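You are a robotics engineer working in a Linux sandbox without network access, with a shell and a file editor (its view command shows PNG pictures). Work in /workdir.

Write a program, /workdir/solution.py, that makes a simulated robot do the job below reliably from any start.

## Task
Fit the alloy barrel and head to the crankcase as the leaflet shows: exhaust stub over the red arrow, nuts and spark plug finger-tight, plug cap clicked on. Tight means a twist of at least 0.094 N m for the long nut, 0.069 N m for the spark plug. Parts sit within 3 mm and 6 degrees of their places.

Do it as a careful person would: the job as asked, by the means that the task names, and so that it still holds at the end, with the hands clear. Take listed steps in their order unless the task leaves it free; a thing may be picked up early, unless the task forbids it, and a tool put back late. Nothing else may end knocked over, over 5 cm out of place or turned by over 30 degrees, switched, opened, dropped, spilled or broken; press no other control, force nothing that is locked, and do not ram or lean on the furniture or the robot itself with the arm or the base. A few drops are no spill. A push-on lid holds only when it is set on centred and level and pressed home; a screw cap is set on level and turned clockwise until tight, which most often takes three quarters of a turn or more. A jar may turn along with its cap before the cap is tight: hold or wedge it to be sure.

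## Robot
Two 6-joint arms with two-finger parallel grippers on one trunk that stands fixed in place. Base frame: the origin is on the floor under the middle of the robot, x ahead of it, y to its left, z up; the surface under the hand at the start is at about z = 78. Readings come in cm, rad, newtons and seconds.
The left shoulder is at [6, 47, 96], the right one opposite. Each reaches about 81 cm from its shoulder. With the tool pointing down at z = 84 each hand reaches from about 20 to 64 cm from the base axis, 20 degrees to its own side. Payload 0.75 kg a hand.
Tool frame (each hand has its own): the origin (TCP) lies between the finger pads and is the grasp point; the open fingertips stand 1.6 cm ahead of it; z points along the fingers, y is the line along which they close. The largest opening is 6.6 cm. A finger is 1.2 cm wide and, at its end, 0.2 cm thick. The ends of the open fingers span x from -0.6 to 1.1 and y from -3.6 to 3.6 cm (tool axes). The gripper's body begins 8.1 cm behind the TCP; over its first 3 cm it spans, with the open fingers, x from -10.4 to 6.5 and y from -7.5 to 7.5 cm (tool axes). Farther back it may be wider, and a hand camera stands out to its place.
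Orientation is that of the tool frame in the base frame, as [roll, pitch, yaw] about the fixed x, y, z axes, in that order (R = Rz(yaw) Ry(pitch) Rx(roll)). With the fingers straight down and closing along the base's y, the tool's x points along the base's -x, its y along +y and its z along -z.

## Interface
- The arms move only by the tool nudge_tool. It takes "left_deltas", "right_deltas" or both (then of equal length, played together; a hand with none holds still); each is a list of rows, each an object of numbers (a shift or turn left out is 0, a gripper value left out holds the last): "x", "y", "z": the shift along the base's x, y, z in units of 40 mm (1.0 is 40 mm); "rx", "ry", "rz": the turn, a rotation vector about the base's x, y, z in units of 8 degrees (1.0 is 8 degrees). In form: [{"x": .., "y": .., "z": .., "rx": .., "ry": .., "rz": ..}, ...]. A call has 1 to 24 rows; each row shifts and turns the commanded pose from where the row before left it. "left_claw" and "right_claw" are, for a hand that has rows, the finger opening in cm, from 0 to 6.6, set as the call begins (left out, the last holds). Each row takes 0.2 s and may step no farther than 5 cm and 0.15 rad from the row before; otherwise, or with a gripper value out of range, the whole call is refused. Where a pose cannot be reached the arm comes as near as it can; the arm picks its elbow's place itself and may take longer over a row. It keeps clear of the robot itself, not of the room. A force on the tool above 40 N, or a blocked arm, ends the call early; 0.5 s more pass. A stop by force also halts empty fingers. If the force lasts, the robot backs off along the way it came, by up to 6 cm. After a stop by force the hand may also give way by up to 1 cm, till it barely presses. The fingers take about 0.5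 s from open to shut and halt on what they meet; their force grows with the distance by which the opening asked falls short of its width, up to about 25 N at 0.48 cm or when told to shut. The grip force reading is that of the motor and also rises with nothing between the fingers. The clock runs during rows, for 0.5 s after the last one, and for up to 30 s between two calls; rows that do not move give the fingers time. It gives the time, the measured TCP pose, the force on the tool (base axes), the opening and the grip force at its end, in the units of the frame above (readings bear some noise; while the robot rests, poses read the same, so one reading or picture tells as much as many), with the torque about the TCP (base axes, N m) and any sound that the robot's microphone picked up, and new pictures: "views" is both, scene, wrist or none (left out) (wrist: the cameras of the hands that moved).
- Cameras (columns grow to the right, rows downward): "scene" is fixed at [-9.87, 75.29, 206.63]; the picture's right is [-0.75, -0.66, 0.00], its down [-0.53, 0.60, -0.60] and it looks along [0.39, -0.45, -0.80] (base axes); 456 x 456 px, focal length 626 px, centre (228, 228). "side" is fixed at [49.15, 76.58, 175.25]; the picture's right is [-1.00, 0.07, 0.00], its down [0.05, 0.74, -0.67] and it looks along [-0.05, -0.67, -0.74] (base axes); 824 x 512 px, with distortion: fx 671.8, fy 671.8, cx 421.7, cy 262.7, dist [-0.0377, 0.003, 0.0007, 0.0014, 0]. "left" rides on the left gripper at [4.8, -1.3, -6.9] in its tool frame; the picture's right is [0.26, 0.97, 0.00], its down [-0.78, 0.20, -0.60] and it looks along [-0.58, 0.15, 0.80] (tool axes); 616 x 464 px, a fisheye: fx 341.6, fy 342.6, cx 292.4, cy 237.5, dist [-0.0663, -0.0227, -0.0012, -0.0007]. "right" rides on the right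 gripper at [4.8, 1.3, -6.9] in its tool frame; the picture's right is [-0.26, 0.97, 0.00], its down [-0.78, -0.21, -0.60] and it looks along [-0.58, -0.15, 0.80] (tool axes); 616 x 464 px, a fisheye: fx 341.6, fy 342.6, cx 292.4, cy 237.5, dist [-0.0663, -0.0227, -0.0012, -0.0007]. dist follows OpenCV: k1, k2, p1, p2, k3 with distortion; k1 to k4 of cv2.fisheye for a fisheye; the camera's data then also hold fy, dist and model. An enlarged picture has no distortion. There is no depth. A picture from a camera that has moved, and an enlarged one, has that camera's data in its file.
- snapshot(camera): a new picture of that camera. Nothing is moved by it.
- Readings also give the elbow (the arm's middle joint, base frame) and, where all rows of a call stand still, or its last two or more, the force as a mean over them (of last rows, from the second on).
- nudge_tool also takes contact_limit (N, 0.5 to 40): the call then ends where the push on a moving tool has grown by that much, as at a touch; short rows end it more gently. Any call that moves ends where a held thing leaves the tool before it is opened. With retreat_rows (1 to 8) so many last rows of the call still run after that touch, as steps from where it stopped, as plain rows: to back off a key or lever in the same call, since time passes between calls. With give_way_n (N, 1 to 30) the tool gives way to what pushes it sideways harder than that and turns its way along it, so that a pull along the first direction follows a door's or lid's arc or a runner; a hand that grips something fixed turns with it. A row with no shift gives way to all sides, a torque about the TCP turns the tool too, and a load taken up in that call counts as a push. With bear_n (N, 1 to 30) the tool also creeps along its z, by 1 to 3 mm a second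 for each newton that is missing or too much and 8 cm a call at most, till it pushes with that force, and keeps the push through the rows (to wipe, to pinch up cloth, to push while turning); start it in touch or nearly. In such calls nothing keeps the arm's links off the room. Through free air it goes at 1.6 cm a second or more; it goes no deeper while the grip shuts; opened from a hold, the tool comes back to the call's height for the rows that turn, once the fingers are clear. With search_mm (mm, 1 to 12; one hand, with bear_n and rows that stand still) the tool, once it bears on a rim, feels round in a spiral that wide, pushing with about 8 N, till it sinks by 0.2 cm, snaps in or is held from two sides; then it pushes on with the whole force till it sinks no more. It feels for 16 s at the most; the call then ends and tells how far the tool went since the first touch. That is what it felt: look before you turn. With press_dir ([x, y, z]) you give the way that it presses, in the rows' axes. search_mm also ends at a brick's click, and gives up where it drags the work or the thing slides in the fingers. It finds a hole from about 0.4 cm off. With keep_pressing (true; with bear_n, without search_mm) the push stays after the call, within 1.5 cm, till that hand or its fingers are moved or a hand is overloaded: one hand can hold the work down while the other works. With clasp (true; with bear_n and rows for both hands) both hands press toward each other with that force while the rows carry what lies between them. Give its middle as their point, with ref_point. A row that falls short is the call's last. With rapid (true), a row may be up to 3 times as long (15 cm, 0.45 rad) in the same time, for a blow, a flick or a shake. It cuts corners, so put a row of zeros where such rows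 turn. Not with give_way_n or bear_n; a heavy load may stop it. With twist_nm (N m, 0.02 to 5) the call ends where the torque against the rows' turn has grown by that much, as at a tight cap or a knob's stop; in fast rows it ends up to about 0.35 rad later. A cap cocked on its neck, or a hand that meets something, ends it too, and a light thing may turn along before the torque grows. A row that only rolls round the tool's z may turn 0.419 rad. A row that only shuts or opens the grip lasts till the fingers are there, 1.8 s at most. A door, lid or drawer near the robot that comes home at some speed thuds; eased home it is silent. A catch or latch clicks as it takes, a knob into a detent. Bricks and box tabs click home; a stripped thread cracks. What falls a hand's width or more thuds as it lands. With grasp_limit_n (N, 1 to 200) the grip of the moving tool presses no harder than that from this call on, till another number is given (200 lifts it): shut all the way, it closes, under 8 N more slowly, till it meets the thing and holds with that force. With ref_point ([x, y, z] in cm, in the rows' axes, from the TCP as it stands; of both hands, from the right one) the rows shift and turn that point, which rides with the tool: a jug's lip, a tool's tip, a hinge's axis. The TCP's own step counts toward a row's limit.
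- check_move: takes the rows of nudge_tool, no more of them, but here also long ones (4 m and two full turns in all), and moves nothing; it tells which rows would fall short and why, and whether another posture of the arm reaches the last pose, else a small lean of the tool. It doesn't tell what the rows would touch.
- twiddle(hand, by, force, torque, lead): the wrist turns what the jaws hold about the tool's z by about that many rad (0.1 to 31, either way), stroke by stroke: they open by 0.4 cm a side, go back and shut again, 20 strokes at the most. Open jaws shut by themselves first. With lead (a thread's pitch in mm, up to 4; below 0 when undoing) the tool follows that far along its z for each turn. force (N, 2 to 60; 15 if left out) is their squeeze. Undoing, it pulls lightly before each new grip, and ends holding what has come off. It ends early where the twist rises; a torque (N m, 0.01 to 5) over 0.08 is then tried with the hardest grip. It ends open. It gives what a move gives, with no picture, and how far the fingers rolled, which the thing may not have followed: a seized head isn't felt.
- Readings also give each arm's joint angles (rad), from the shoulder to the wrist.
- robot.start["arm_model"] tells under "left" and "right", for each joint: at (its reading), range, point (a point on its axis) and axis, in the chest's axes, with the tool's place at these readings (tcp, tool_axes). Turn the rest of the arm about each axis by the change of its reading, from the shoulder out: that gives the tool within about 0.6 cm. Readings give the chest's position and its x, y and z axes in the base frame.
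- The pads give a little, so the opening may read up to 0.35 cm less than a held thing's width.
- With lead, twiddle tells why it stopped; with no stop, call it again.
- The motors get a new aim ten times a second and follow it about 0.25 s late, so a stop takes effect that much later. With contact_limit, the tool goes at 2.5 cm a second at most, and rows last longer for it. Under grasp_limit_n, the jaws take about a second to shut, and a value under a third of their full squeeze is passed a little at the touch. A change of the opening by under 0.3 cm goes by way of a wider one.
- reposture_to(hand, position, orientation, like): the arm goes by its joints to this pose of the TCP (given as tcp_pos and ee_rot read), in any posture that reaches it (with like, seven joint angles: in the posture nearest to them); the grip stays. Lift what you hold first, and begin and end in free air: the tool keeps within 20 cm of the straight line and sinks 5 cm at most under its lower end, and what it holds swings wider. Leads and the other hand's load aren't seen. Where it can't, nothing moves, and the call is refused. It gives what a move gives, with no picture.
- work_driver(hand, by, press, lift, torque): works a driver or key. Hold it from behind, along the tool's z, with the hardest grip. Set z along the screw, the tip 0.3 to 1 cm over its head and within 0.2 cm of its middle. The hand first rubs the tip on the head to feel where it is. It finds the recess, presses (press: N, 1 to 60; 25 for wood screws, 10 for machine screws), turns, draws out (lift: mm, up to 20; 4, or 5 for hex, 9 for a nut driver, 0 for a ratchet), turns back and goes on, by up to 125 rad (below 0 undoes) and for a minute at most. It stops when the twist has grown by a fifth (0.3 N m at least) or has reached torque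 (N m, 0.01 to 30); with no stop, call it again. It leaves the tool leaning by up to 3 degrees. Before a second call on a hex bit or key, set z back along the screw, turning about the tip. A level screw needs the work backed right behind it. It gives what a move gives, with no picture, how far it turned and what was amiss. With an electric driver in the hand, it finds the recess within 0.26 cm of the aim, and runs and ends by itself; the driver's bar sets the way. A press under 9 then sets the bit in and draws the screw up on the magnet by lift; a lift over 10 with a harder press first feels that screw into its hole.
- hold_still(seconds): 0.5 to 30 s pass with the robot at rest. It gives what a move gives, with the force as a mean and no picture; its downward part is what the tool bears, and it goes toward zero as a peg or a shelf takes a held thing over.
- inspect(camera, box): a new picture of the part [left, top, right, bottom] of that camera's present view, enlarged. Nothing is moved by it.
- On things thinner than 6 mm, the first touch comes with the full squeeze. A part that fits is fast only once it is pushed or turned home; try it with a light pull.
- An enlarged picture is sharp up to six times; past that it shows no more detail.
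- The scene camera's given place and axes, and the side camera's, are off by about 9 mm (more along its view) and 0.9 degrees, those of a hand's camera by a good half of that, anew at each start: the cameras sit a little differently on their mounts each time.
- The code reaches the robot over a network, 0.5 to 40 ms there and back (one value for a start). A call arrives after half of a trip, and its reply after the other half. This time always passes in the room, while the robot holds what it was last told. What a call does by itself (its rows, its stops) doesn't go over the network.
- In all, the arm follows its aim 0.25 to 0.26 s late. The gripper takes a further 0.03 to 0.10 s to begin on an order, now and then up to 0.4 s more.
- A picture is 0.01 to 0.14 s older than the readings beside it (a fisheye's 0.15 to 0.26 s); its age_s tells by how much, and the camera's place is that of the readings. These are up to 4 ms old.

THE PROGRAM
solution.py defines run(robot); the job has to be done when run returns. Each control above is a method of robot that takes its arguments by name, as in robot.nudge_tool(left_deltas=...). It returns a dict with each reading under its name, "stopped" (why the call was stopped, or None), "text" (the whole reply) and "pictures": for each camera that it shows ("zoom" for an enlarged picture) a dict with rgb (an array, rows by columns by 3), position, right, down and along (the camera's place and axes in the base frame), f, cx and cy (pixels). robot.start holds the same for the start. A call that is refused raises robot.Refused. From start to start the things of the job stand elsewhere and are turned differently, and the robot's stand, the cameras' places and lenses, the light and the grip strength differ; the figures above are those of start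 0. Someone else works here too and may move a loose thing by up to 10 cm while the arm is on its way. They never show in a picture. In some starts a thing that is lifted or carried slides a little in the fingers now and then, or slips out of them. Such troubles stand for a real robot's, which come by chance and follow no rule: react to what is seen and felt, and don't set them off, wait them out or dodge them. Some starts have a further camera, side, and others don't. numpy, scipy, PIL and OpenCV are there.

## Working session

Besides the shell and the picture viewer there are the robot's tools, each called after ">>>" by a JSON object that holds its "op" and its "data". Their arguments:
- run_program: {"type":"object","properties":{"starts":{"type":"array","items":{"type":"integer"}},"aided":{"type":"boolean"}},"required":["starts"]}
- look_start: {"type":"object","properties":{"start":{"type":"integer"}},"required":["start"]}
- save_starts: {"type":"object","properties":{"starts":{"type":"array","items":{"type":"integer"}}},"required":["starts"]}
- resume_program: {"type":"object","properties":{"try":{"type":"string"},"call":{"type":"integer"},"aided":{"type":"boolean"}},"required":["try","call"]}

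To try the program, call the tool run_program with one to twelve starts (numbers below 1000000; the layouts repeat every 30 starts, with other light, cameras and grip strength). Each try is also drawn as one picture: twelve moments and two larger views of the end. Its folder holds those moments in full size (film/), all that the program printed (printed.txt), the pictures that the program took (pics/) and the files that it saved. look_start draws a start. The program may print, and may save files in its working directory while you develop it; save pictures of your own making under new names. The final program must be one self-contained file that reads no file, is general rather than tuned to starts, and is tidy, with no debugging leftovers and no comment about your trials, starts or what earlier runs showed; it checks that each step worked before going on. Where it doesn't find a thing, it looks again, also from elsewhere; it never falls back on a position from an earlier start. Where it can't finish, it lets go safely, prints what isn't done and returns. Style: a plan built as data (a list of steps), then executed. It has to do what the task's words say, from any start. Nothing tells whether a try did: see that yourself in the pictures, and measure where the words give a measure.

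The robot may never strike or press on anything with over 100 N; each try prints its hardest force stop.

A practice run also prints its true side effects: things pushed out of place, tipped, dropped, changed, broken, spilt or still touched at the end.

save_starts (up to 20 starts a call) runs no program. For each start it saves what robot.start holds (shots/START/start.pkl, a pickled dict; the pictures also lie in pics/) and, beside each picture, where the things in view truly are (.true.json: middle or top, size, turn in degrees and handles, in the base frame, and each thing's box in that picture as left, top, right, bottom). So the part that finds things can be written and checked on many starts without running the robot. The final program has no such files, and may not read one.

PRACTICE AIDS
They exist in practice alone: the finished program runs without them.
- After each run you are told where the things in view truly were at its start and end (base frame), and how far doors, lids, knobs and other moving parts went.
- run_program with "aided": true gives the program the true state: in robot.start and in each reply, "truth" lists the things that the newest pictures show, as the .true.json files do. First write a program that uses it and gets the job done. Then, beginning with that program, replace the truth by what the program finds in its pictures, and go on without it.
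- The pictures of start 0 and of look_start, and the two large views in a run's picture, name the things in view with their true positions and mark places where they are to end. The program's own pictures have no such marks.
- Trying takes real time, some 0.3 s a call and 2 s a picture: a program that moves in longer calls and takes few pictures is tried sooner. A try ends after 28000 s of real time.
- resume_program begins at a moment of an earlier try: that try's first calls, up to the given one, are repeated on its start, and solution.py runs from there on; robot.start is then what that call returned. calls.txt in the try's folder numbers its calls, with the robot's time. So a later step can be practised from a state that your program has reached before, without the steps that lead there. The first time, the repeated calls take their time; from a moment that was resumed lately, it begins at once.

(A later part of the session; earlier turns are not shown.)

```bash
cd /workdir && cat src/k_job.py
```

```text
# ---------------------------------------------------------------- fitting the parts

# A part's place: the kind of thing that it goes on and its pose there; how far above that the two
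# first meet, and at what height in the part; how far above it the fingers let go.
Seat = collections.namedtuple("Seat", "kind base pose entry mouth release")

# A way to turn a part: the fingertips' height over its seat and its width there, the twist (N m) that
# ends it, the angle of a stroke, and the most strokes that it is given.
Twirl = collections.namedtuple("Twirl", "height width twist stroke strokes")

ATTEMPTS = 15           # at each step


class Job:
    """The steps of the job; each one can be taken up again from where it has got to."""

    def __init__(self, robot):
        self.right, self.left = Arm(robot, "right"), Arm(robot, "left")
        self.scene = Scene([self.right, self.left])
        self.sight = Sight(self.scene)
        self.hands = Hands(self.scene, self.sight)
        self.site = None        # where the crankcase has been drawn to

    def calibrate(self):
        for arm in self.scene.arms:
            arm.anchor()
            arm.follow([np.r_[arm.q[0], self.scene.home(arm)[1:5], arm.q[5]]])
        self.sight.calibrate()

    def survey(self):
        """Finds the parts; a small one that is hidden now is looked for again when its turn comes."""
        self.sight.search(self.scene.parts, rounds=1)
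        self.sight.find([part for part in self.scene.parts if part.kind.radius > 2])
        self.scene.surveyed = True
        self.sight.search(self.scene.parts, rounds=2)

    def draw_near(self):
        self.hands.draw_near()
        self.right.jaws(FULL_OPENING)
        self.sight.calibration.marks.clear()
        self.sight.find_board()
        self.sight.find_arrow(self.right)
        for _ in range(5):
            self.sight.sight_mark(self.right, self.scene.engine)
        self.site = self.scene.engine.pose

    def recover(self):
        """After a setback: notes what is lost, frees the hands, and sees whether the engine has moved."""
        scene, engine = self.scene, self.scene.engine
        for arm in scene.arms:
            arm.stay(3)
            thing = None if arm.held and self.hands.has_lost(arm) else arm.held
            if thing is engine or thing and thing.seat and self.gap(thing.seat, arm.tool() @ arm.grip) is not None:
                self.hands.release(arm)
                thing.rest_on(thing.seat and self.base_of(thing.seat))
            elif thing is None and arm.shut:
                arm.jaws(arm.opening + 1.0)
            scene.back_off(arm)
        if scene.surveyed and engine.pose is not None:
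            if self.right.held and self.right.held.kind.weight:
                self.hands.put_down(self.right)
            self.sight.follow_engine(self.right)
            if self.site is not None and not scene.mounted() and (
                    engine.pose is None or apart(self.site, engine.pose)[0] > 1):
                self.draw_near()

    def stand_back(self):
        """Puts down what the hands hold, and takes them away from the work."""
        self.hands.free_hands()
        for arm in self.scene.arms:
            self.scene.back_off(arm)
            self.scene.park(arm)

    def attempt(self, name, action, *arguments):
        """Carries out one step, and takes it up again after setbacks of any kind; tells whether it was done."""
        for number in range(ATTEMPTS):
            try:
                if number:
                    self.recover()
                action(self, *arguments)
                return True
            except Exception as setback:
                print(f"Setback in '{name}': {setback}")
        return False

    def base_of(self, seat):
        return next(thing for thing in [self.scene.engine] + self.scene.parts if thing.kind is seat.base)

    def part_for(self, seat):
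        """The part meant for a seat; of several alike, the nearest that is still free."""
        parts = [thing for thing in self.scene.parts if thing.kind is seat.kind]
        if not any(thing.seat is seat for thing in parts):
            min((thing for thing in parts if thing.seat is None), key=lambda thing: np.inf if thing.pose is None
                else norm(thing.middle() - self.right.shoulder)).seat = seat
        return next(thing for thing in parts if thing.seat is seat)

    def way_in(self, seat, grip, pinch):
        """Of the turns at which a part fits its seat, the one that suits a grip best; None if none does."""
        scene, ways = self.scene, []
        rise = seat.entry - seat.release + CLEAR - (1.2 if self.right.held else 0.6)
        place = self.base_of(seat).pose @ seat.pose
        for yaw in np.arange(0, 6.2, seat.kind.period if seat.kind.radius > 2 else np.pi / 6):
            tool = place @ flat(0, 0, seat.release + 0.2, yaw) @ inv(grip)
            q = scene.reach(self.right, tool, rise, pinch.width + 0.6, scene.standing(self.part_for(seat)))
            if q is not None and pinch.use == TO_MOUNT:
                ways.append((strain(q), yaw))
        return turn(EZ * min(ways)[1]) if ways else None

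    def gap(self, seat, pose=None):
        """How far above its seat a part is, if it is started on it; else None."""
        pose = self.part_for(seat).pose if pose is None else pose
        if pose is None or self.base_of(seat).pose is None:
            return None
        local = inv(self.base_of(seat).pose @ seat.pose) @ pose
        twist = wrap(yaw_of(local), seat.kind.period) if seat.kind.radius > 2 else 0
        on = norm(local[:2, 3]) < 0.45 and tilt_of(local) < 12 * DEG and abs(twist) < 6 * DEG
        return local[2, 3] if on and -0.6 < local[2, 3] < seat.entry - 0.25 else None

    def look_at_seat(self, seat):
        """Looks for a part on or over its seat, from other sides if need be."""
        arm, part, base = self.right, self.part_for(seat), self.base_of(seat)
        place = base.pose @ seat.pose
        yaws = (0, 20, 40) if seat.kind.period == 60 * DEG else (0,)
        poses = [place @ flat(0, 0, z, yaw * DEG)
                 for z in np.linspace(0, seat.entry, int(seat.entry / 1.2) + 2) for yaw in yaws]
        for attempt in range(3):
            if attempt:
                self.sight.face(arm, apply(place, seat.kind.skin), 20, 30, part)
            _, fit = self.sight.refit(arm, part, poses, doubt(place, 0.3, 4, 10, 0.6), 0.5)
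            if fit:
                part.pose, gap = fit.pose, self.gap(seat, fit.pose)
                if gap is not None and (gap < 0.3 or seat.kind.radius < 2):
                    part.pose = place @ flat(0, 0, max(gap, 0), yaw_of(inv(place) @ fit.pose))
                return part.rest_on(base)
        part.lose()

    def locate(self, base):
        """Measures anew where the engine is, unless a large part in the hand hides it, and then the
        thing on it that the next part goes on."""
        engine = self.scene.engine
        _, fit = self.sight.refit(self.right, engine, [engine.pose], doubt(engine.pose, 0.2, 0.3), 0.5)
        if fit:
            engine.pose = fit.pose
        elif not (self.right.held and self.right.held.kind in (BARREL, HEAD)):
            raise Setback("the engine is not where it was")
        if self.scene.mounted():
            prior = doubt(base.pose, 0.1, 0.1, height=0.01, about=2 * base.kind.middle)
            nuts = [part for part in self.scene.mounted() if part.kind is NUT and part.carrier is base]
            _, fit = self.sight.refit(self.right, base, [base.pose], prior, 0.15, riders=nuts)
            if fit and apart(fit.pose, base.pose)[0] < 0.3:
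                base.pose = fit.pose

    def insert(self, seat):
        """Lines the part in the right hand up with its seat, and lowers it till it is on."""
        arm, base = self.right, self.base_of(seat)
        way = self.way_in(seat, arm.grip, arm.pinch)

        def aim(lift):
            return base.pose @ seat.pose @ shift(0, 0, lift) @ way @ inv(arm.grip)

        rise = CLEAR - (arm.solve(aim(seat.entry + CLEAR)) is None)
        self.scene.go(arm, arm.solve(aim(seat.entry + rise), 0.05))
        for aside in np.r_[np.zeros((2, 2)), ring(0.13, 4)]:
            way[:2, 3] = aside
            arm.sounds.clear()
            self.hands.check_grip(arm)
            self.locate(base)
            arm.poise(aim(seat.entry + 0.4), 0.05, apply(arm.grip, EZ * seat.mouth), 16)
            if arm.sink(aim(max(seat.entry - 1.0, seat.release))[2, 3]) < min(0.5, seat.entry - seat.release - 0.2):
                return self.work_down(aim(seat.release))
            arm.straight(aim(seat.entry + 1.5))
        self.hands.put_down(arm)
        raise Setback(f"the {seat.kind.name} does not go on")

    def work_down(self, goal):
        """Lowers the right hand to a pose, and tries a little to each side where its load catches."""
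        for aside in ring(0.18, 5)[[0, 2, 4, 1, 3]]:
            left = self.right.sink(goal[2, 3], 12.0)
            if left < 0.5:
                return
            self.right.settle(shift(*aside, left + 0.5) @ goal, 0.08, self.right.grip[:3, 3], 5)
        self.right.sink(goal[2, 3], 12.0)

    def sits(self, seat, within):
        gap = self.gap(seat)
        return gap is not None and gap < within

    def start_on(self, seat, within):
        """Gets a part onto its seat, where the fingers still hold it, unless it is this near to it already."""
        part = self.part_for(seat)
        if part.pose is None and part.last is not None and norm((part.last - self.scene.engine.middle())[:2]) < 12:
            self.look_at_seat(seat)
        if self.right.held is part or not self.sits(seat, within):
            self.hands.fetch(part, lambda grip, pinch: self.way_in(seat, grip, pinch) is not None)
            self.insert(seat)

    def confirm(self, seat, within=0.3):
        """Lets go of a part, and makes sure that it sits on its seat, which may have moved with the engine."""
        if self.right.held:
            self.hands.release(self.right)
        self.look_at_seat(seat)
        if not self.sits(seat, within):
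            self.part_for(seat).lose()
            self.locate(self.base_of(seat))
            self.look_at_seat(seat)
        if not self.sits(seat, within):
            raise Setback(f"the {seat.kind.name} is not on its seat")

    def slide_on(self, seat):
        """Puts a part on the studs. A gasket that hangs on them is taken down by the next part."""
        within = seat.entry if seat.kind in GASKETS else 0.3
        self.start_on(seat, within)
        self.confirm(seat, within)

    def click_on(self, seat):
        arm = self.right
        self.start_on(seat, 0.3 if arm.heard("snap") else -1)
        for push in (12.0, 17.0, 22.0):
            if not arm.heard("snap"):
                arm.sink(arm.tool()[2, 3] - 1.0, push)
        self.confirm(seat)
        if not arm.heard("snap"):
            raise Setback(f"the {seat.kind.name} has not clicked")

    def wind(self, seat, twirl):
        """Turns a part clockwise, stroke by stroke, till it twice resists with a twist, or so hard that
        its corners prise the fingers apart; tells whether it did."""
        arm, opening, stops = self.right, twirl.width + 1.0, 0
        rise = seat.kind.height - twirl.height + CLEAR

        def grasp(lift, tool):
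            place = self.base_of(seat).pose @ seat.pose @ shift(0, 0, twirl.height + lift)
            return frame(place[:3, 3], -place[:3, 2], tool[:3, 0]) @ inv(SPINDLE)

        if arm.held:
            self.hands.let_go(arm, opening)
            self.part_for(seat).rest_on(self.base_of(seat))
            arm.straight(grasp(0, arm.tool()))
        else:
            arm.jaws(opening)
            self.scene.go(arm, arm.solve(grasp(rise, arm.leaning(self.scene.engine.middle(), 0, -FLAT)), 0.05))
            self.locate(self.base_of(seat))
            arm.poise(grasp(rise - CLEAR + 1, arm.tool()), 0.15, PAD)
            arm.sink(grasp(0, arm.tool())[2, 3])
        for _ in range(twirl.strokes):
            for lift in (0.1, 0.9, 1.7):
                arm.settle(grasp(lift, arm.tool()), 0.25, PAD, 4)
                if not arm.roll(-twirl.stroke / 2 - arm.q[5], 0.36, 0.25):
                    break
            arm.settle(grasp(0, arm.tool()), 0.1, PAD, 4)
            arm.jaws(0)
            if arm.opening < 0.5:
                raise self.hands.missed(self.part_for(seat), f"the {seat.kind.name} is not on its thread")
            for _ in range(8):
                left, width = twirl.stroke / 2 - arm.q[5], arm.opening
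                if stops == 2 or left < 0.4:
                    break
                manner = (min(left, 0.69), 0.1) if stops or twirl.stroke < np.pi else (left, 0.34)
                stops = (arm.roll(*manner, twirl.twist) or arm.opening > width + 0.12) * (stops + 1)
            arm.jaws(opening)
            if stops == 2:
                break
        arm.lift(rise, 5.0)
        return stops == 2

    def screw_on(self, seat, twirl):
        self.start_on(seat, seat.entry)
        self.wind(seat, twirl)
        self.confirm(seat)

    def tighten(self, seat, twirl):
        self.start_on(seat, seat.entry)
        if not self.wind(seat, twirl):
            raise Setback(f"the {seat.kind.name} does not come tight")
        self.confirm(seat)


FLAT = np.pi / 3
NUT_SEATS = [Seat(NUT, CRANKCASE, shift(*stud, 19.0), 1.1, 0, 0.5) for stud in STUDS[[0, 2, 1, 3]]]
PLUG_SEAT = Seat(PLUG, HEAD, shift(0, 0, 0.6), 1.2, 0, 0.3)
PLAN = [
    ("learn the errors of the arms", Job.calibrate),
    ("find the parts", Job.survey),
    ("draw the crankcase within reach", Job.draw_near),
    ("fit the base gasket", Job.slide_on, Seat(BASE_GASKET, CRANKCASE, shift(0, 0, 10.8), 9.3, 0, 5.8)),
    ("fit the barrel", Job.slide_on, Seat(BARREL, CRANKCASE, shift(0, 0, 9.7), 9.2, 1.2, 0)),
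    ("fit the head gasket", Job.slide_on, Seat(HEAD_GASKET, CRANKCASE, shift(0, 0, 17.7), 2.4, 0, 0.8)),
    ("fit the head", Job.slide_on, Seat(HEAD, CRANKCASE, shift(0, 0, 17.8), 2.3, 0, 0)),
    *[("run a long nut down", Job.screw_on, seat, Twirl(2.3, 1.4, 0.1, 5 * FLAT, 7)) for seat in NUT_SEATS],
    *[("tighten a long nut", Job.tighten, seat, Twirl(2.3, 1.4, twist, 2 * FLAT, 5))
      for twist in (0.1, 0.2) for seat in NUT_SEATS],
    ("screw the spark plug in", Job.screw_on, PLUG_SEAT, Twirl(3.5, 1.0, 0.1, 5 * FLAT, 7)),
    ("tighten the spark plug", Job.tighten, PLUG_SEAT, Twirl(2.2, 1.6, 0.18, 2 * FLAT, 5)),
    ("click the plug cap on", Job.click_on, Seat(CAP, PLUG, shift(0, 0, 3.2), 3.2, 0, 0)),
    ("take the hands clear", Job.stand_back),
]


def run(robot):
    """Works through the plan; its last step is taken even if an earlier one has failed."""
    job, undone = Job(robot), list(PLAN)
    while undone and job.attempt(*undone[0]):
        undone.pop(0)
    if len(undone) > 1 and job.attempt(*undone[-1]):
        undone.pop()
    print("Not done: " + "; ".join(name for name, *_ in undone) if undone else "The top end is fitted.")
```

```bash
cd /workdir && ls runs | tail -40 | tr '\n' ' '; echo; df -h . | tail -1; cat exp/r1.py; cat exp/r3.py; cat resume.txt
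```

```text
050_start506 050_start534 051_start534 052_start534 053_start540 053_start547 053_start548 053_start549 053_start551 053_start555 053_start556 053_start557 053_start563 053_start567 053_start568 053_start569 054_start571 054_start572 054_start574 054_start575 054_start576 054_start580 054_start584 054_start588 054_start589 054_start592 054_start594 054_start596 055_start600 055_start603 055_start608 055_start611 055_start612 055_start613 055_start615 055_start616 055_start620 055_start625 055_start628 055_start629 
/dev/vda        252G   19G   64G  23% /
ATTEMPTS=7
def run(robot):
    job,step=begin(robot)
    try: steps(job,step,len(PLAN))
    except Exception: log(traceback.format_exc());_print(traceback.format_exc()[-600:])
    end()
ATTEMPTS=4
DROPPED=set()
@patch(Scene,'travel')
def _(old,s,arm,goal):
    th=arm.held
    if th and th is not s.engine and id(th) not in DROPPED and P.start['t']==0 and RNG.random()<(0.3 if th.kind.radius>2 else 0.5):
        DROPPED.add(id(th));arm.anchor()
        c=np.array([arm.q]+list(s.route(arm,goal)))
        dense=np.concatenate([np.linspace(a,b,int(np.abs(b-a).max()/.05)+1,endpoint=False) for a,b in zip(c,c[1:])]+[c[-1:]])
        arm.follow(dense[1:max(2,int(RNG.uniform(0.15,1.05)*len(dense)))],12.)
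        log(' DROP',th.kind.name,pp(th.kind,arm.tool()@arm.grip),'engine',s.engine.pose[:2,3])
        arm.stay(3,claw=arm.opening+1.6);arm.stay(3,claw=0)
        raise Setback('d')
    return old(s,arm,goal)
_p2=print
def print(*a,**k):
    if a and str(a[0]).startswith('Setback'):
        log('!!',*a);e=__import__('sys').exc_info()[1]
        if not isinstance(e,(Setback,P.Refused)): log('BUG',traceback.format_exc());_print('BUG')
    else: _p2(*a,**k)
def run(robot):
    global RNG
    RNG=np.random.default_rng(int(robot.start['right_tcp_pos'][0]*1000))
    job,step=begin(robot)
    try:
        for i in range(step,len(PLAN)):
            if 11<=i<=18 or i==20: continue
            LAST['step']=i;ck();log('STEP',i,PLAN[i][0])
            if not job.attempt(*PLAN[i]):
                _print('FAILED',i,PLAN[i][0]);log('FAILED',i)
                if not 7<=i<=10: break
            if time.time()-T0>4500: _print('TIME',i);break
    except Exception: log(traceback.format_exc());_print(traceback.format_exc()[-600:])
    end()
/workdir/runs/047_start476/ck_0297.pkl
```

```bash
cd /workdir && cat src/j_hands.py
```

```text
# ---------------------------------------------------------------- handling

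CLEAR = 2.5             # how far the fingers, or a load, rise above what they leave
SWING = 0.025           # rad that the crankcase turns per cm drawn, for each cm of lever
NEAR = 47.3             # from the right shoulder: as far as the hand can work upright on the engine


def strain(q):
    """How awkward a posture is: stretched out, near the wrist's straight line, or much twisted."""
    return (2 * max(0, 0.85 - q[2]) + 2 * max(0, 0.6 - q[4]) + 0.3 * abs(q[3]) + 0.05 * abs(q[5])
            + 2 * max(0, abs(q[5]) - 2.5))


def rise_over(kind, pose, tool):
    """How far the tool must rise from a grasp to be clear of the thing."""
    top = apply(pose, kind.skin)[:, 2].max()
    return top - apply(tool, EZ * TIP)[2] + CLEAR


def foot_gaps(poses, points):
    """The distances of points from the crankcase's foot, for each of its poses."""
    local = np.array([apply(inv(pose), points)[:, :2] for pose in poses])
    return norm(np.maximum(np.abs(local) - FOOT_HALF, 0), axis=2)


def towed(pose, stud, goals):
    """The poses, a centimetre apart, through which the crankcase goes when drawn toward these goals."""
    poses = [pose]
    for goal in goals:
        while norm(goal[:2] - pose[:2, 3]) > 0.6 and len(poses) < 60:
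            step, pivot = unit((goal - pose[:3, 3]) * [1, 1, 0]), apply(pose, stud)
            pose = shift(step) @ spun(pose, SWING * np.cross(pivot - pose[:3, 3], step)[2], pivot)
            poses.append(pose)
    return poses


class Hands:
    """Picks things up, puts them down, and draws the crankcase along."""

    def __init__(self, scene, sight):
        self.scene, self.sight = scene, sight
        self.right = scene.arms[0]
        self.lane = []          # the poses through which the crankcase is still to go

    # -- planning

    def grasps(self, arm, thing, pose, use=TO_CARRY, also=()):
        """The pinches by which an arm can take a thing at a pose, the best first."""
        scene, kind = self.scene, thing.kind
        things = (scene.standing() if thing is scene.engine else scene.standing(thing)) + list(also)
        loose = [other for other in things if other not in (scene.board, thing)]
        numbers = np.flatnonzero(kind.pinches.use == use if use == TO_DRAG else kind.pinches.use >= use)
        tools = pose @ kind.pinches.pose[numbers]
        wrists = tools[:, :3, 3] - HAND_LENGTH * tools[:, :3, 2] - arm.shoulder
        slants = np.abs(tools[:, 2, 1])
        failures = sum(np.abs(tools[:, :3, 1] @ miss[:3, 1]) + tools[:, :3, 2] @ miss[:3, 2] > 1.93
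                       for miss in thing.misses)
        costs = kind.pinches.cost[numbers] + 2 * (tools[:, 2, 2] + slants) + 1.5 * failures
        likely = (tools[:, 2, 2] < -0.5) & (slants < 0.52) & (norm(wrists, axis=1) < 61.5) & (failures < 3)
        order = np.argsort(np.where(likely, costs, np.inf), kind="stable")[:likely.sum()]
        for batch in np.split(order, range(40, len(order), 40)):
            ranked = []
            for k in batch[scene.might_fit(arm, tools[batch], kind.pinches.opening[numbers[batch]], things)]:
                pinch, q = kind.holds[numbers[k]], arm.solve(tools[k])
                if q is not None:
                    tight = max(0, 1.2 - scene.clearance(arm, q, pinch.opening, None, loose))
                    ranked.append((costs[k] + strain(q) + 2 * tight + kind.weight * max(0, 0.95 - q[2]), k, pinch))
            for _, k, pinch in sorted(ranked):
                if scene.reach(arm, tools[k], rise_over(kind, pose, tools[k]), pinch.opening, things) is not None:
                    yield pinch

    def gettable(self, thing, pose=None, also=()):
        pose = thing.pose if pose is None else pose
        return any(next(self.grasps(arm, thing, pose, also=also), None) for arm in self.scene.arms)

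    def finished(self):
        """The engine as it will stand in the end."""
        return Thing(ENGINE, self.lane[-1] if self.lane else self.scene.engine.pose)

    def spots(self, arm, thing):
        """Free places where an arm could leave a thing for the right hand, the best first."""
        scene, kind = self.scene, thing.kind
        local = level_grid((-12, -63), (12.1, 24), 1.0, 0.0).reshape(-1, 3)
        inside = (BOARD_HALF - np.abs(local[:, :2])).min(axis=1)
        local[inside < 0, 2] = TABLE - BOARD_TOP
        local = local[((inside > kind.foot + 0.5) | (inside < -min(kind.radius, 5) - 1.5))
                      & (FIXTURES.gap(local) > kind.foot + 0.7)]
        if kind in GASKETS:
            local = np.r_[local, at_height(GASKET_RESTS, RISER_HEIGHT)]
        points = apply(scene.board.pose, local)
        reach, from_left = (norm((points - other.shoulder)[:, :2], axis=1) for other in scene.arms)
        room = foot_gaps([scene.engine.pose] + self.lane, points).min(axis=0)
        for other in scene.standing(thing, scene.board, scene.engine):
            outline = apply(other.pose, other.kind.skin)[:, :2]
            room = np.minimum(room, cKDTree(outline).query(points[:, :2])[0])
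        room += local[:, 2].clip(0) - min(kind.radius, 6)
        costs = (0.03 * norm(points - thing.middle(), axis=1) + 0.3 * np.maximum(0, 5 - room)
                 + 0.1 * np.maximum(0, -6 - local[:, 0]) + 0.1 * np.maximum(0, reach - 52)
                 + 0.3 * np.maximum(0, 15 - norm((points - self.finished().middle())[:, :2], axis=1)))
        if arm is self.right:
            free = (room > 1.5) & (reach > 30) & (reach < 66)
            costs += 0.2 * np.maximum(0, 82 - from_left)
        else:
            free = (room > 1.5) & (from_left < 75) & (reach < 72)
            costs += 0.3 * np.maximum(0, np.maximum(reach, from_left) - 64)
        costs += kind.weight * (0.03 * local[:, 1] + 0.1 * np.maximum(0, reach - 38))
        return points[free][np.argsort(costs[free])]

    def placing(self, arm, thing, grip, opening, spots, rest, use=None):
        """A pose at one of these spots in which an arm can put a thing down, and from which the right
        hand can take it for a use, if one is named; None if there is no such pose."""
        scene, things = self.scene, self.scene.standing(thing)
        for spot in spots if (rest @ inv(grip))[2, 2] < -0.55 else ():
            yaws = np.arange(0, 360, 15) * DEG if tilt_of(rest) < 1 or use is None else (
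                self.right.bearing(spot) + np.arange(-130, -40, 20) * DEG)
            poses = [flat(*spot, yaw) @ rest for yaw in yaws]
            ranked = [(strain(q), k) for k, q in enumerate(arm.solve(pose @ inv(grip)) for pose in poses)
                      if q is not None]
            for pose in [poses[k] for _, k in sorted(ranked)[:6]]:
                tool = shift(0, 0, 1.2 if thing.kind in GASKETS else 0.6) @ pose @ inv(grip)
                if (scene.reach(arm, tool, rise_over(thing.kind, pose, tool), opening, things) is not None
                        and (use is None or next(self.grasps(self.right, thing, pose, use, [self.finished()]), None))):
                    return pose
        return None

    def setting(self, arm, thing, choice):
        """A pinch among these, and a pose at which the thing can be put down with it: upright if
        that can be done, else lying with its top toward the right shoulder. Raised spots come first."""
        spots, rests = self.spots(arm, thing), thing.kind.rests
        aims = [(rests[0], TO_MOUNT), (rests[0], TO_STAND)] + [(rest, TO_STAND) for rest in rests[1:]]
        batches = spots[spots[:, 2] > BOARD_TOP + 0.5], spots[:8:2], spots[8:50:3], spots[50:250:8]
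        for aim, batch, pinch in itertools.product(aims, batches, choice):
            pose = self.placing(arm, thing, pinch.grip, pinch.opening, batch, *aim)
            if pose is not None:
                return pinch, pose
        return None, None

    # -- doing

    @staticmethod
    def missed(thing, how):
        """A setback after which a thing has to be looked for anew."""
        thing.lose()
        return Setback(how)

    def approach(self, arm, thing, pinch):
        """Lowers the fingers round a thing, after a look from just above it; gives the pose aimed at."""
        planned = thing.pose
        rise = rise_over(thing.kind, planned, planned @ pinch.pose)
        arm.jaws(pinch.opening)
        self.scene.go(arm, arm.solve(shift(0, 0, rise) @ planned @ pinch.pose))
        if not self.sight.measure(arm, thing):
            raise self.missed(thing, f"the {thing.kind.name} is not where it was")
        grasp = thing.pose @ pinch.pose
        if max(np.divide(apart(planned, thing.pose), (0.8, 0.3))) > 1 and self.scene.reach(
                arm, grasp, rise, pinch.opening, self.scene.standing(thing)) is None:
            raise Setback(f"the {thing.kind.name} has to be taken in another way")
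        thing.misses.append(grasp)
        rise = rise_over(thing.kind, thing.pose, grasp)
        if apart(planned, thing.pose)[1] > 0.5:
            self.scene.go(arm, arm.solve(shift(0, 0, rise) @ grasp))
        arm.poise(shift(0, 0, rise - CLEAR + 0.5) @ grasp, 0.12, EZ * TIP)
        if arm.sink(grasp[2, 3] - pinch.deeper, 5.0 if pinch.deeper else 7.0) > 0.45 + pinch.deeper:
            arm.lift(rise)
            raise Setback(f"the fingers do not get down round the {thing.kind.name}")
        if pinch.use == TO_MOUNT and not pinch.deeper:
            arm.settle(grasp, 0.08, EZ * TIP, tries=6)
        return grasp

    def pick(self, arm, thing, pinch):
        grasp = self.approach(arm, thing, pinch)
        grip = inv(arm.tool()) @ grasp @ pinch.grip
        arm.jaws(0)
        if not -0.45 < arm.opening - pinch.width < 0.55:
            arm.jaws(pinch.opening)
            arm.lift(rise_over(thing.kind, thing.pose, grasp))
            raise self.missed(thing, f"the fingers missed the {thing.kind.name}")
        centring = (inv(arm.tool()) @ grasp @ shift(EZ * TIP))[1, 3]
        arm.held, arm.grip, arm.pinch = thing, shift(0, -centring, 0) @ grip, pinch
        thing.rest_on(None)
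        thing.misses.clear()
        self.sight.calibration.marks.clear()

    def take(self, arm, thing, pinch):
        self.pick(arm, thing, pinch)
        arm.hoist(CLEAR + 1.5 + 0.5 * thing.kind.weight)
        self.scene.back_off(arm)
        self.check_grip(arm)

    def has_lost(self, arm):
        """Notes, and tells, whether the load has left the fingers."""
        thing = arm.held
        if arm.opening < max(0.4, 0.5 * arm.pinch.width) and thing is not self.scene.engine:
            thing.pose, arm.held = arm.tool() @ arm.grip, None
            thing.lose()
        return arm.held is None

    def check_grip(self, arm):
        """Makes sure that the load is still in the fingers, and sees how it sits there."""
        name = arm.held.kind.name
        if self.has_lost(arm):
            raise Setback(f"the {name} slipped out of the fingers")
        return self.sight.measure_grip(arm)

    def let_go(self, arm, opening):
        arm.held.pose, arm.held = arm.tool() @ arm.grip, None
        arm.jaws(opening)

    def release(self, arm):
        """Opens the fingers and draws them off upward."""
        above = shift(0, 0, rise_over(arm.held.kind, arm.tool() @ arm.grip, arm.tool())) @ arm.tool()
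        self.let_go(arm, arm.pinch.opening)
        arm.straight(above, 5.0)

    def place_for(self, arm):
        """A pose near the right arm in which the load can be put down; if need be, just as it hangs."""
        thing = arm.held
        _, pose = self.setting(arm, thing, [arm.pinch._replace(grip=arm.grip)])
        if pose is None:
            hanging = turn(EY * 160 * DEG) @ arm.grip
            points = apply(hanging, thing.kind.skin)
            rest = shift(*-points[:, :2].mean(axis=0), -points[:, 2].min()) @ hanging
            pose = self.placing(arm, thing, arm.grip, arm.pinch.opening, self.spots(arm, thing)[::5], rest)
        if pose is None:
            raise Setback(f"there is no place to put the {thing.kind.name} down")
        return pose

    def put_down(self, arm):
        """Sets the load down at a free place, which is chosen anew if the load slides on the way."""
        thing = arm.held
        for _ in range(3):
            pose, grip = self.place_for(arm), arm.grip
            self.scene.go(arm, arm.solve(shift(0, 0, CLEAR + 0.5) @ pose @ inv(grip), 0.05))
            self.check_grip(arm)
            if max(np.divide(apart(grip, arm.grip), (1.0, 0.12))) < 1:
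                break
        tool = pose @ inv(arm.grip)
        arm.poise(shift(0, 0, 1) @ tool, 0.3, tries=4)
        arm.sink(tool[2, 3] - 0.15, 5.0)
        self.release(arm)
        thing.pose = pose
        if not self.sight.measure(arm, thing):
            thing.lose()

    def free_hands(self):
        for arm in self.scene.arms:
            if arm.held:
                self.put_down(arm)

    def drags(self, thing):
        """Arms, pinches and shifts by which a gasket can be drawn to where a hand can take it."""
        scene, start = self.scene, thing.middle()
        obstacles = cKDTree(np.concatenate([scene.pegs()] + [
            apply(other.pose, other.kind.skin) for other in scene.standing(thing, scene.board)])[:, :2])
        for arm in scene.nearest_arms(start):
            choice = list(itertools.islice(self.grasps(arm, thing, thing.pose, TO_DRAG), 8))
            for spot in sorted(self.spots(arm, thing), key=lambda spot: norm(spot - start))[:200:2] if choice else ():
                gaps = obstacles.query(np.linspace(start, spot, 15)[:, :2])[0]
                heading = unit((spot - start) * [1, 1, 0])
                if (spot[2] < start[2] and gaps.min() > min(gaps[0] - 0.2, thing.kind.foot)
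                        and self.gettable(thing, flat(*spot, yaw_of(thing.pose)))):
                    way = shift(heading * (norm(spot - start) + 2.5))
                    for pinch in choice:
                        path = arm.line(thing.pose @ pinch.pose, way @ thing.pose @ pinch.pose)
                        if path and all(scene.clearance(arm, q, 0.2, None, scene.standing(thing)) > 0 for q in path):
                            yield arm, pinch, way

    def drag(self, thing, arm, pinch, way):
        """Draws a gasket along, with the fingertips bearing lightly on the board inside it."""
        self.approach(arm, thing, pinch)
        lead = arm.lead()
        arm.lift(-0.7, 3.0)
        arm.straight(way @ arm.tool(), 3.0)
        arm.ease(lead)
        arm.lift(CLEAR + 2)
        thing.pose = way @ thing.pose
        thing.lose()

    def shift_over(self, thing):
        """Takes a thing with either hand, and puts it down within the right arm's reach. Where that
        cannot be done, it moves something that crowds the thing, or the place that both hands reach."""
        scene = self.scene
        drag = None if self.gettable(thing) else next(self.drags(thing), None)
        if drag:
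            return self.drag(thing, *drag)
        crowded = scene.board.pose[:3, 3] * [0.95, 0, 1] if self.gettable(thing) else thing.middle()
        others = [other for other in scene.standing(scene.board, scene.engine, thing)
                  if other.carrier is None and norm(other.middle() - crowded) < 13 + other.kind.radius]
        for mover in [thing] + sorted(others, key=lambda other: norm(other.middle() - crowded)):
            for use, arm in itertools.product((TO_STAND, TO_CARRY), scene.nearest_arms(mover.middle())):
                unlike = {}
                for pinch in itertools.islice(self.grasps(arm, mover, mover.pose, use), 150):
                    unlike.setdefault(tuple((pinch.grip[:3, 2] * 8).round()), pinch)
                pinch, _ = self.setting(arm, mover, list(unlike.values()))
                if pinch:
                    self.take(arm, mover, pinch)
                    return self.put_down(arm)
        thing.misses.clear()
        raise self.missed(thing, f"neither hand can get at the {thing.kind.name}")

    def fetch(self, thing, usable):
        """Gets a thing into the right hand with a usable grip, moving it about first if need be."""
        for _ in range(10):
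            if self.right.held is thing and usable(self.right.grip, self.right.pinch):
                return
            self.free_hands()
            self.sight.find([thing])
            if thing.kind is BARREL:
                self.sight.find_stub(thing)
            pinch = next((pinch for pinch in self.grasps(self.right, thing, thing.pose, TO_MOUNT)
                          if usable(pinch.grip, pinch)), None)
            if pinch:
                self.take(self.right, thing, pinch)
            else:
                self.shift_over(thing)
        raise Setback(f"the {thing.kind.name} will not sit well in the fingers")

    # -- the crankcase, which is too heavy to lift

    def leading_stud(self, goal):
        """The stud, in the crankcase's frame, that best faces both a goal and the right arm."""
        back = inv(self.scene.engine.pose)
        heading = unit(apply(back, [goal, self.right.shoulder])[:, :2]).sum(axis=0)
        return np.r_[STUDS[np.argmax(STUDS @ heading)], DECK]

    def within_reach(self):
        return norm((self.scene.engine.middle() - self.right.shoulder)[:2]) < NEAR

    def overhang(self):
        """How far the crankcase's foot stands out over the board's rim."""
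        corners = apply(self.scene.engine.pose, at_height(rectangle(*FOOT_HALF), 0))
        return -min(map(self.scene.inside_board, corners))

    def lanes(self):
        """Ways that bring the crankcase near the right arm, past the board's pegs, with their costs."""
        scene, start = self.scene, self.scene.engine.pose
        here = scene.on_board(start[:3, 3])
        if self.within_reach():
            yield 4 * max(0, 7 - scene.inside_board(start[:3, 3])), [start]
        for local in level_grid((-7.5, -25.5), (6.1, 0), 1.5, 0.0).reshape(-1, 3):
            goal = apply(scene.board.pose, local)
            if not 36 < norm((goal - self.right.shoulder)[:2]) < NEAR - 1.2 or norm(local - here) < 1.5:
                continue
            for bend in (0, 0.6):
                goals = [apply(scene.board.pose, here + bend * (local - here) * [0.3, 1, 0]), goal]
                poses = towed(start, self.leading_stud(np.mean(goals, axis=0)), goals)
                gaps = foot_gaps(poses, scene.pegs())
                tight = np.maximum(0, np.minimum(gaps[0], 2.5) - gaps.min(axis=0)).max()
                yield len(poses) + 20 * tight + 4 * max(0, 9.5 - scene.inside_board(goal)), poses

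    def plan_lane(self):
        """Chooses the crankcase's way; gives the things that it would sweep along or shut in, and those
        that the board would push off the table if a foot of the crankcase caught on its rim."""
        scene, engine = self.scene, self.scene.engine
        start, parts, options = engine.pose, scene.standing(scene.board, engine), []
        stuck = [thing for thing in parts if not self.gettable(thing)]
        for cost, poses in self.lanes():
            gaps = [foot_gaps(poses, apply(thing.pose, thing.kind.skin)).min(axis=1) for thing in parts]
            swept = [thing for thing, gap in zip(parts, gaps)
                     if gap.min() < min(gap[0] - 0.3, 1.5 + 0.25 * thing.kind.height) or gap[-1] <= 0]
            options.append((cost + sum(30 if thing in stuck else 6 for thing in swept), poses, swept))
        best = (np.inf, [], [])
        for cost, poses, swept in sorted(options, key=lambda option: option[0])[:60]:
            if cost < best[0]:
                engine.pose = poses[-1]
                cost += 60 * sum(not self.gettable(thing) for thing in stuck)
                best = min(best, (cost, poses, swept), key=lambda option: option[0])
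        engine.pose, self.lane = start, best[1]
        if not self.lane:
            raise Setback("the board has no place within the right arm's reach")
        exposed = [thing for thing in parts if self.overhang() > 4 and len(self.lane) > 1
                   and scene.on_board(thing.middle())[0] < -BOARD_HALF[0]]
        return [thing for thing in parts if thing not in stuck
                and (thing in best[2] + exposed or not self.gettable(thing, also=[self.finished()]))]

    def tow(self):
        """Draws the crankcase by a stud, one stroke along its lane; if it can be, with one finger
        behind the stud, so that little depends on friction."""
        scene, arm, engine = self.scene, self.right, self.scene.engine
        choice = list(self.grasps(arm, engine, engine.pose))
        for length, behind in ((9, 0.93), (9, 0.83), (5, 0.83), (9, 0.65), (9, 0), (5, 0), (3, 0)):
            poses = self.lane[:length + 1]
            stud = self.leading_stud(poses[-1][:3, 3])
            track = np.array([apply(pose, stud) - apply(poses[0], stud) for pose in poses[1:]])
            for pinch in choice:
                grasp = engine.pose @ pinch.pose
                if norm(pinch.pose[:2, 3] - stud[:2]) < 2 and abs(grasp[:3, 1] @ unit(track[-1])) >= behind and all(
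                        q is not None and scene.clearance(arm, q, things=scene.standing(engine)) > 0.5
                        for q in (arm.solve(shift(way) @ grasp) for way in track)):
                    return self.stroke(pinch, stud, track, yaw_of(poses[-1] @ inv(poses[0])))
        engine.misses.clear()
        raise Setback("no stud of the crankcase can be reached")

    def stroke(self, pinch, stud, track, swing):
        """Draws a stud along a track, and sees where that has left the crankcase. One that overhangs
        the board is tipped forward, which lifts its hind feet over the rim."""
        arm, engine = self.right, self.scene.engine
        self.pick(arm, engine, pinch)
        lead, start, to_tip = arm.lead(), arm.tool(), self.overhang() > 0.7
        tip = turn(np.cross(engine.pose[:3, 2], EZ + 0.06 * unit(track[-1])) @ start[:3, :3])
        try:
            for way in track:
                goal = shift(*(way - (arm.tool() - start)[:3, 3])[:2], 0) @ arm.tool()
                if to_tip and arm.line(arm.tool() @ tip, shift(track[-1]) @ start @ tip):
                    goal, to_tip = goal @ tip, False
                arm.straight(goal, 3.0)
            arm.ease(lead)
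        finally:
            self.release(arm)
            pivot = apply(engine.pose, stud)
            level = flat(*pivot, yaw_of(engine.pose) + swing) @ shift(-stud)
            poses = [spun(level, angle * DEG, pivot) for angle in sorted(range(-42, 43, 7), key=abs)]
            if not self.sight.relocate(arm, engine, poses, False, 1.5):
                engine.lose()

    def draw_near(self):
        """Brings the crankcase to where the right hand can work on it from straight above."""
        self.free_hands()
        for _ in range(24):
            self.sight.find([self.scene.engine] + [part for part in self.scene.parts if part.last is not None])
            in_the_way = self.plan_lane()
            if in_the_way:
                self.shift_over(max(in_the_way, key=lambda thing: thing.kind.size))
            elif len(self.lane) > 1:
                self.tow()
            else:
                self.lane = []
                return
        raise Setback("the crankcase does not come within reach")
```

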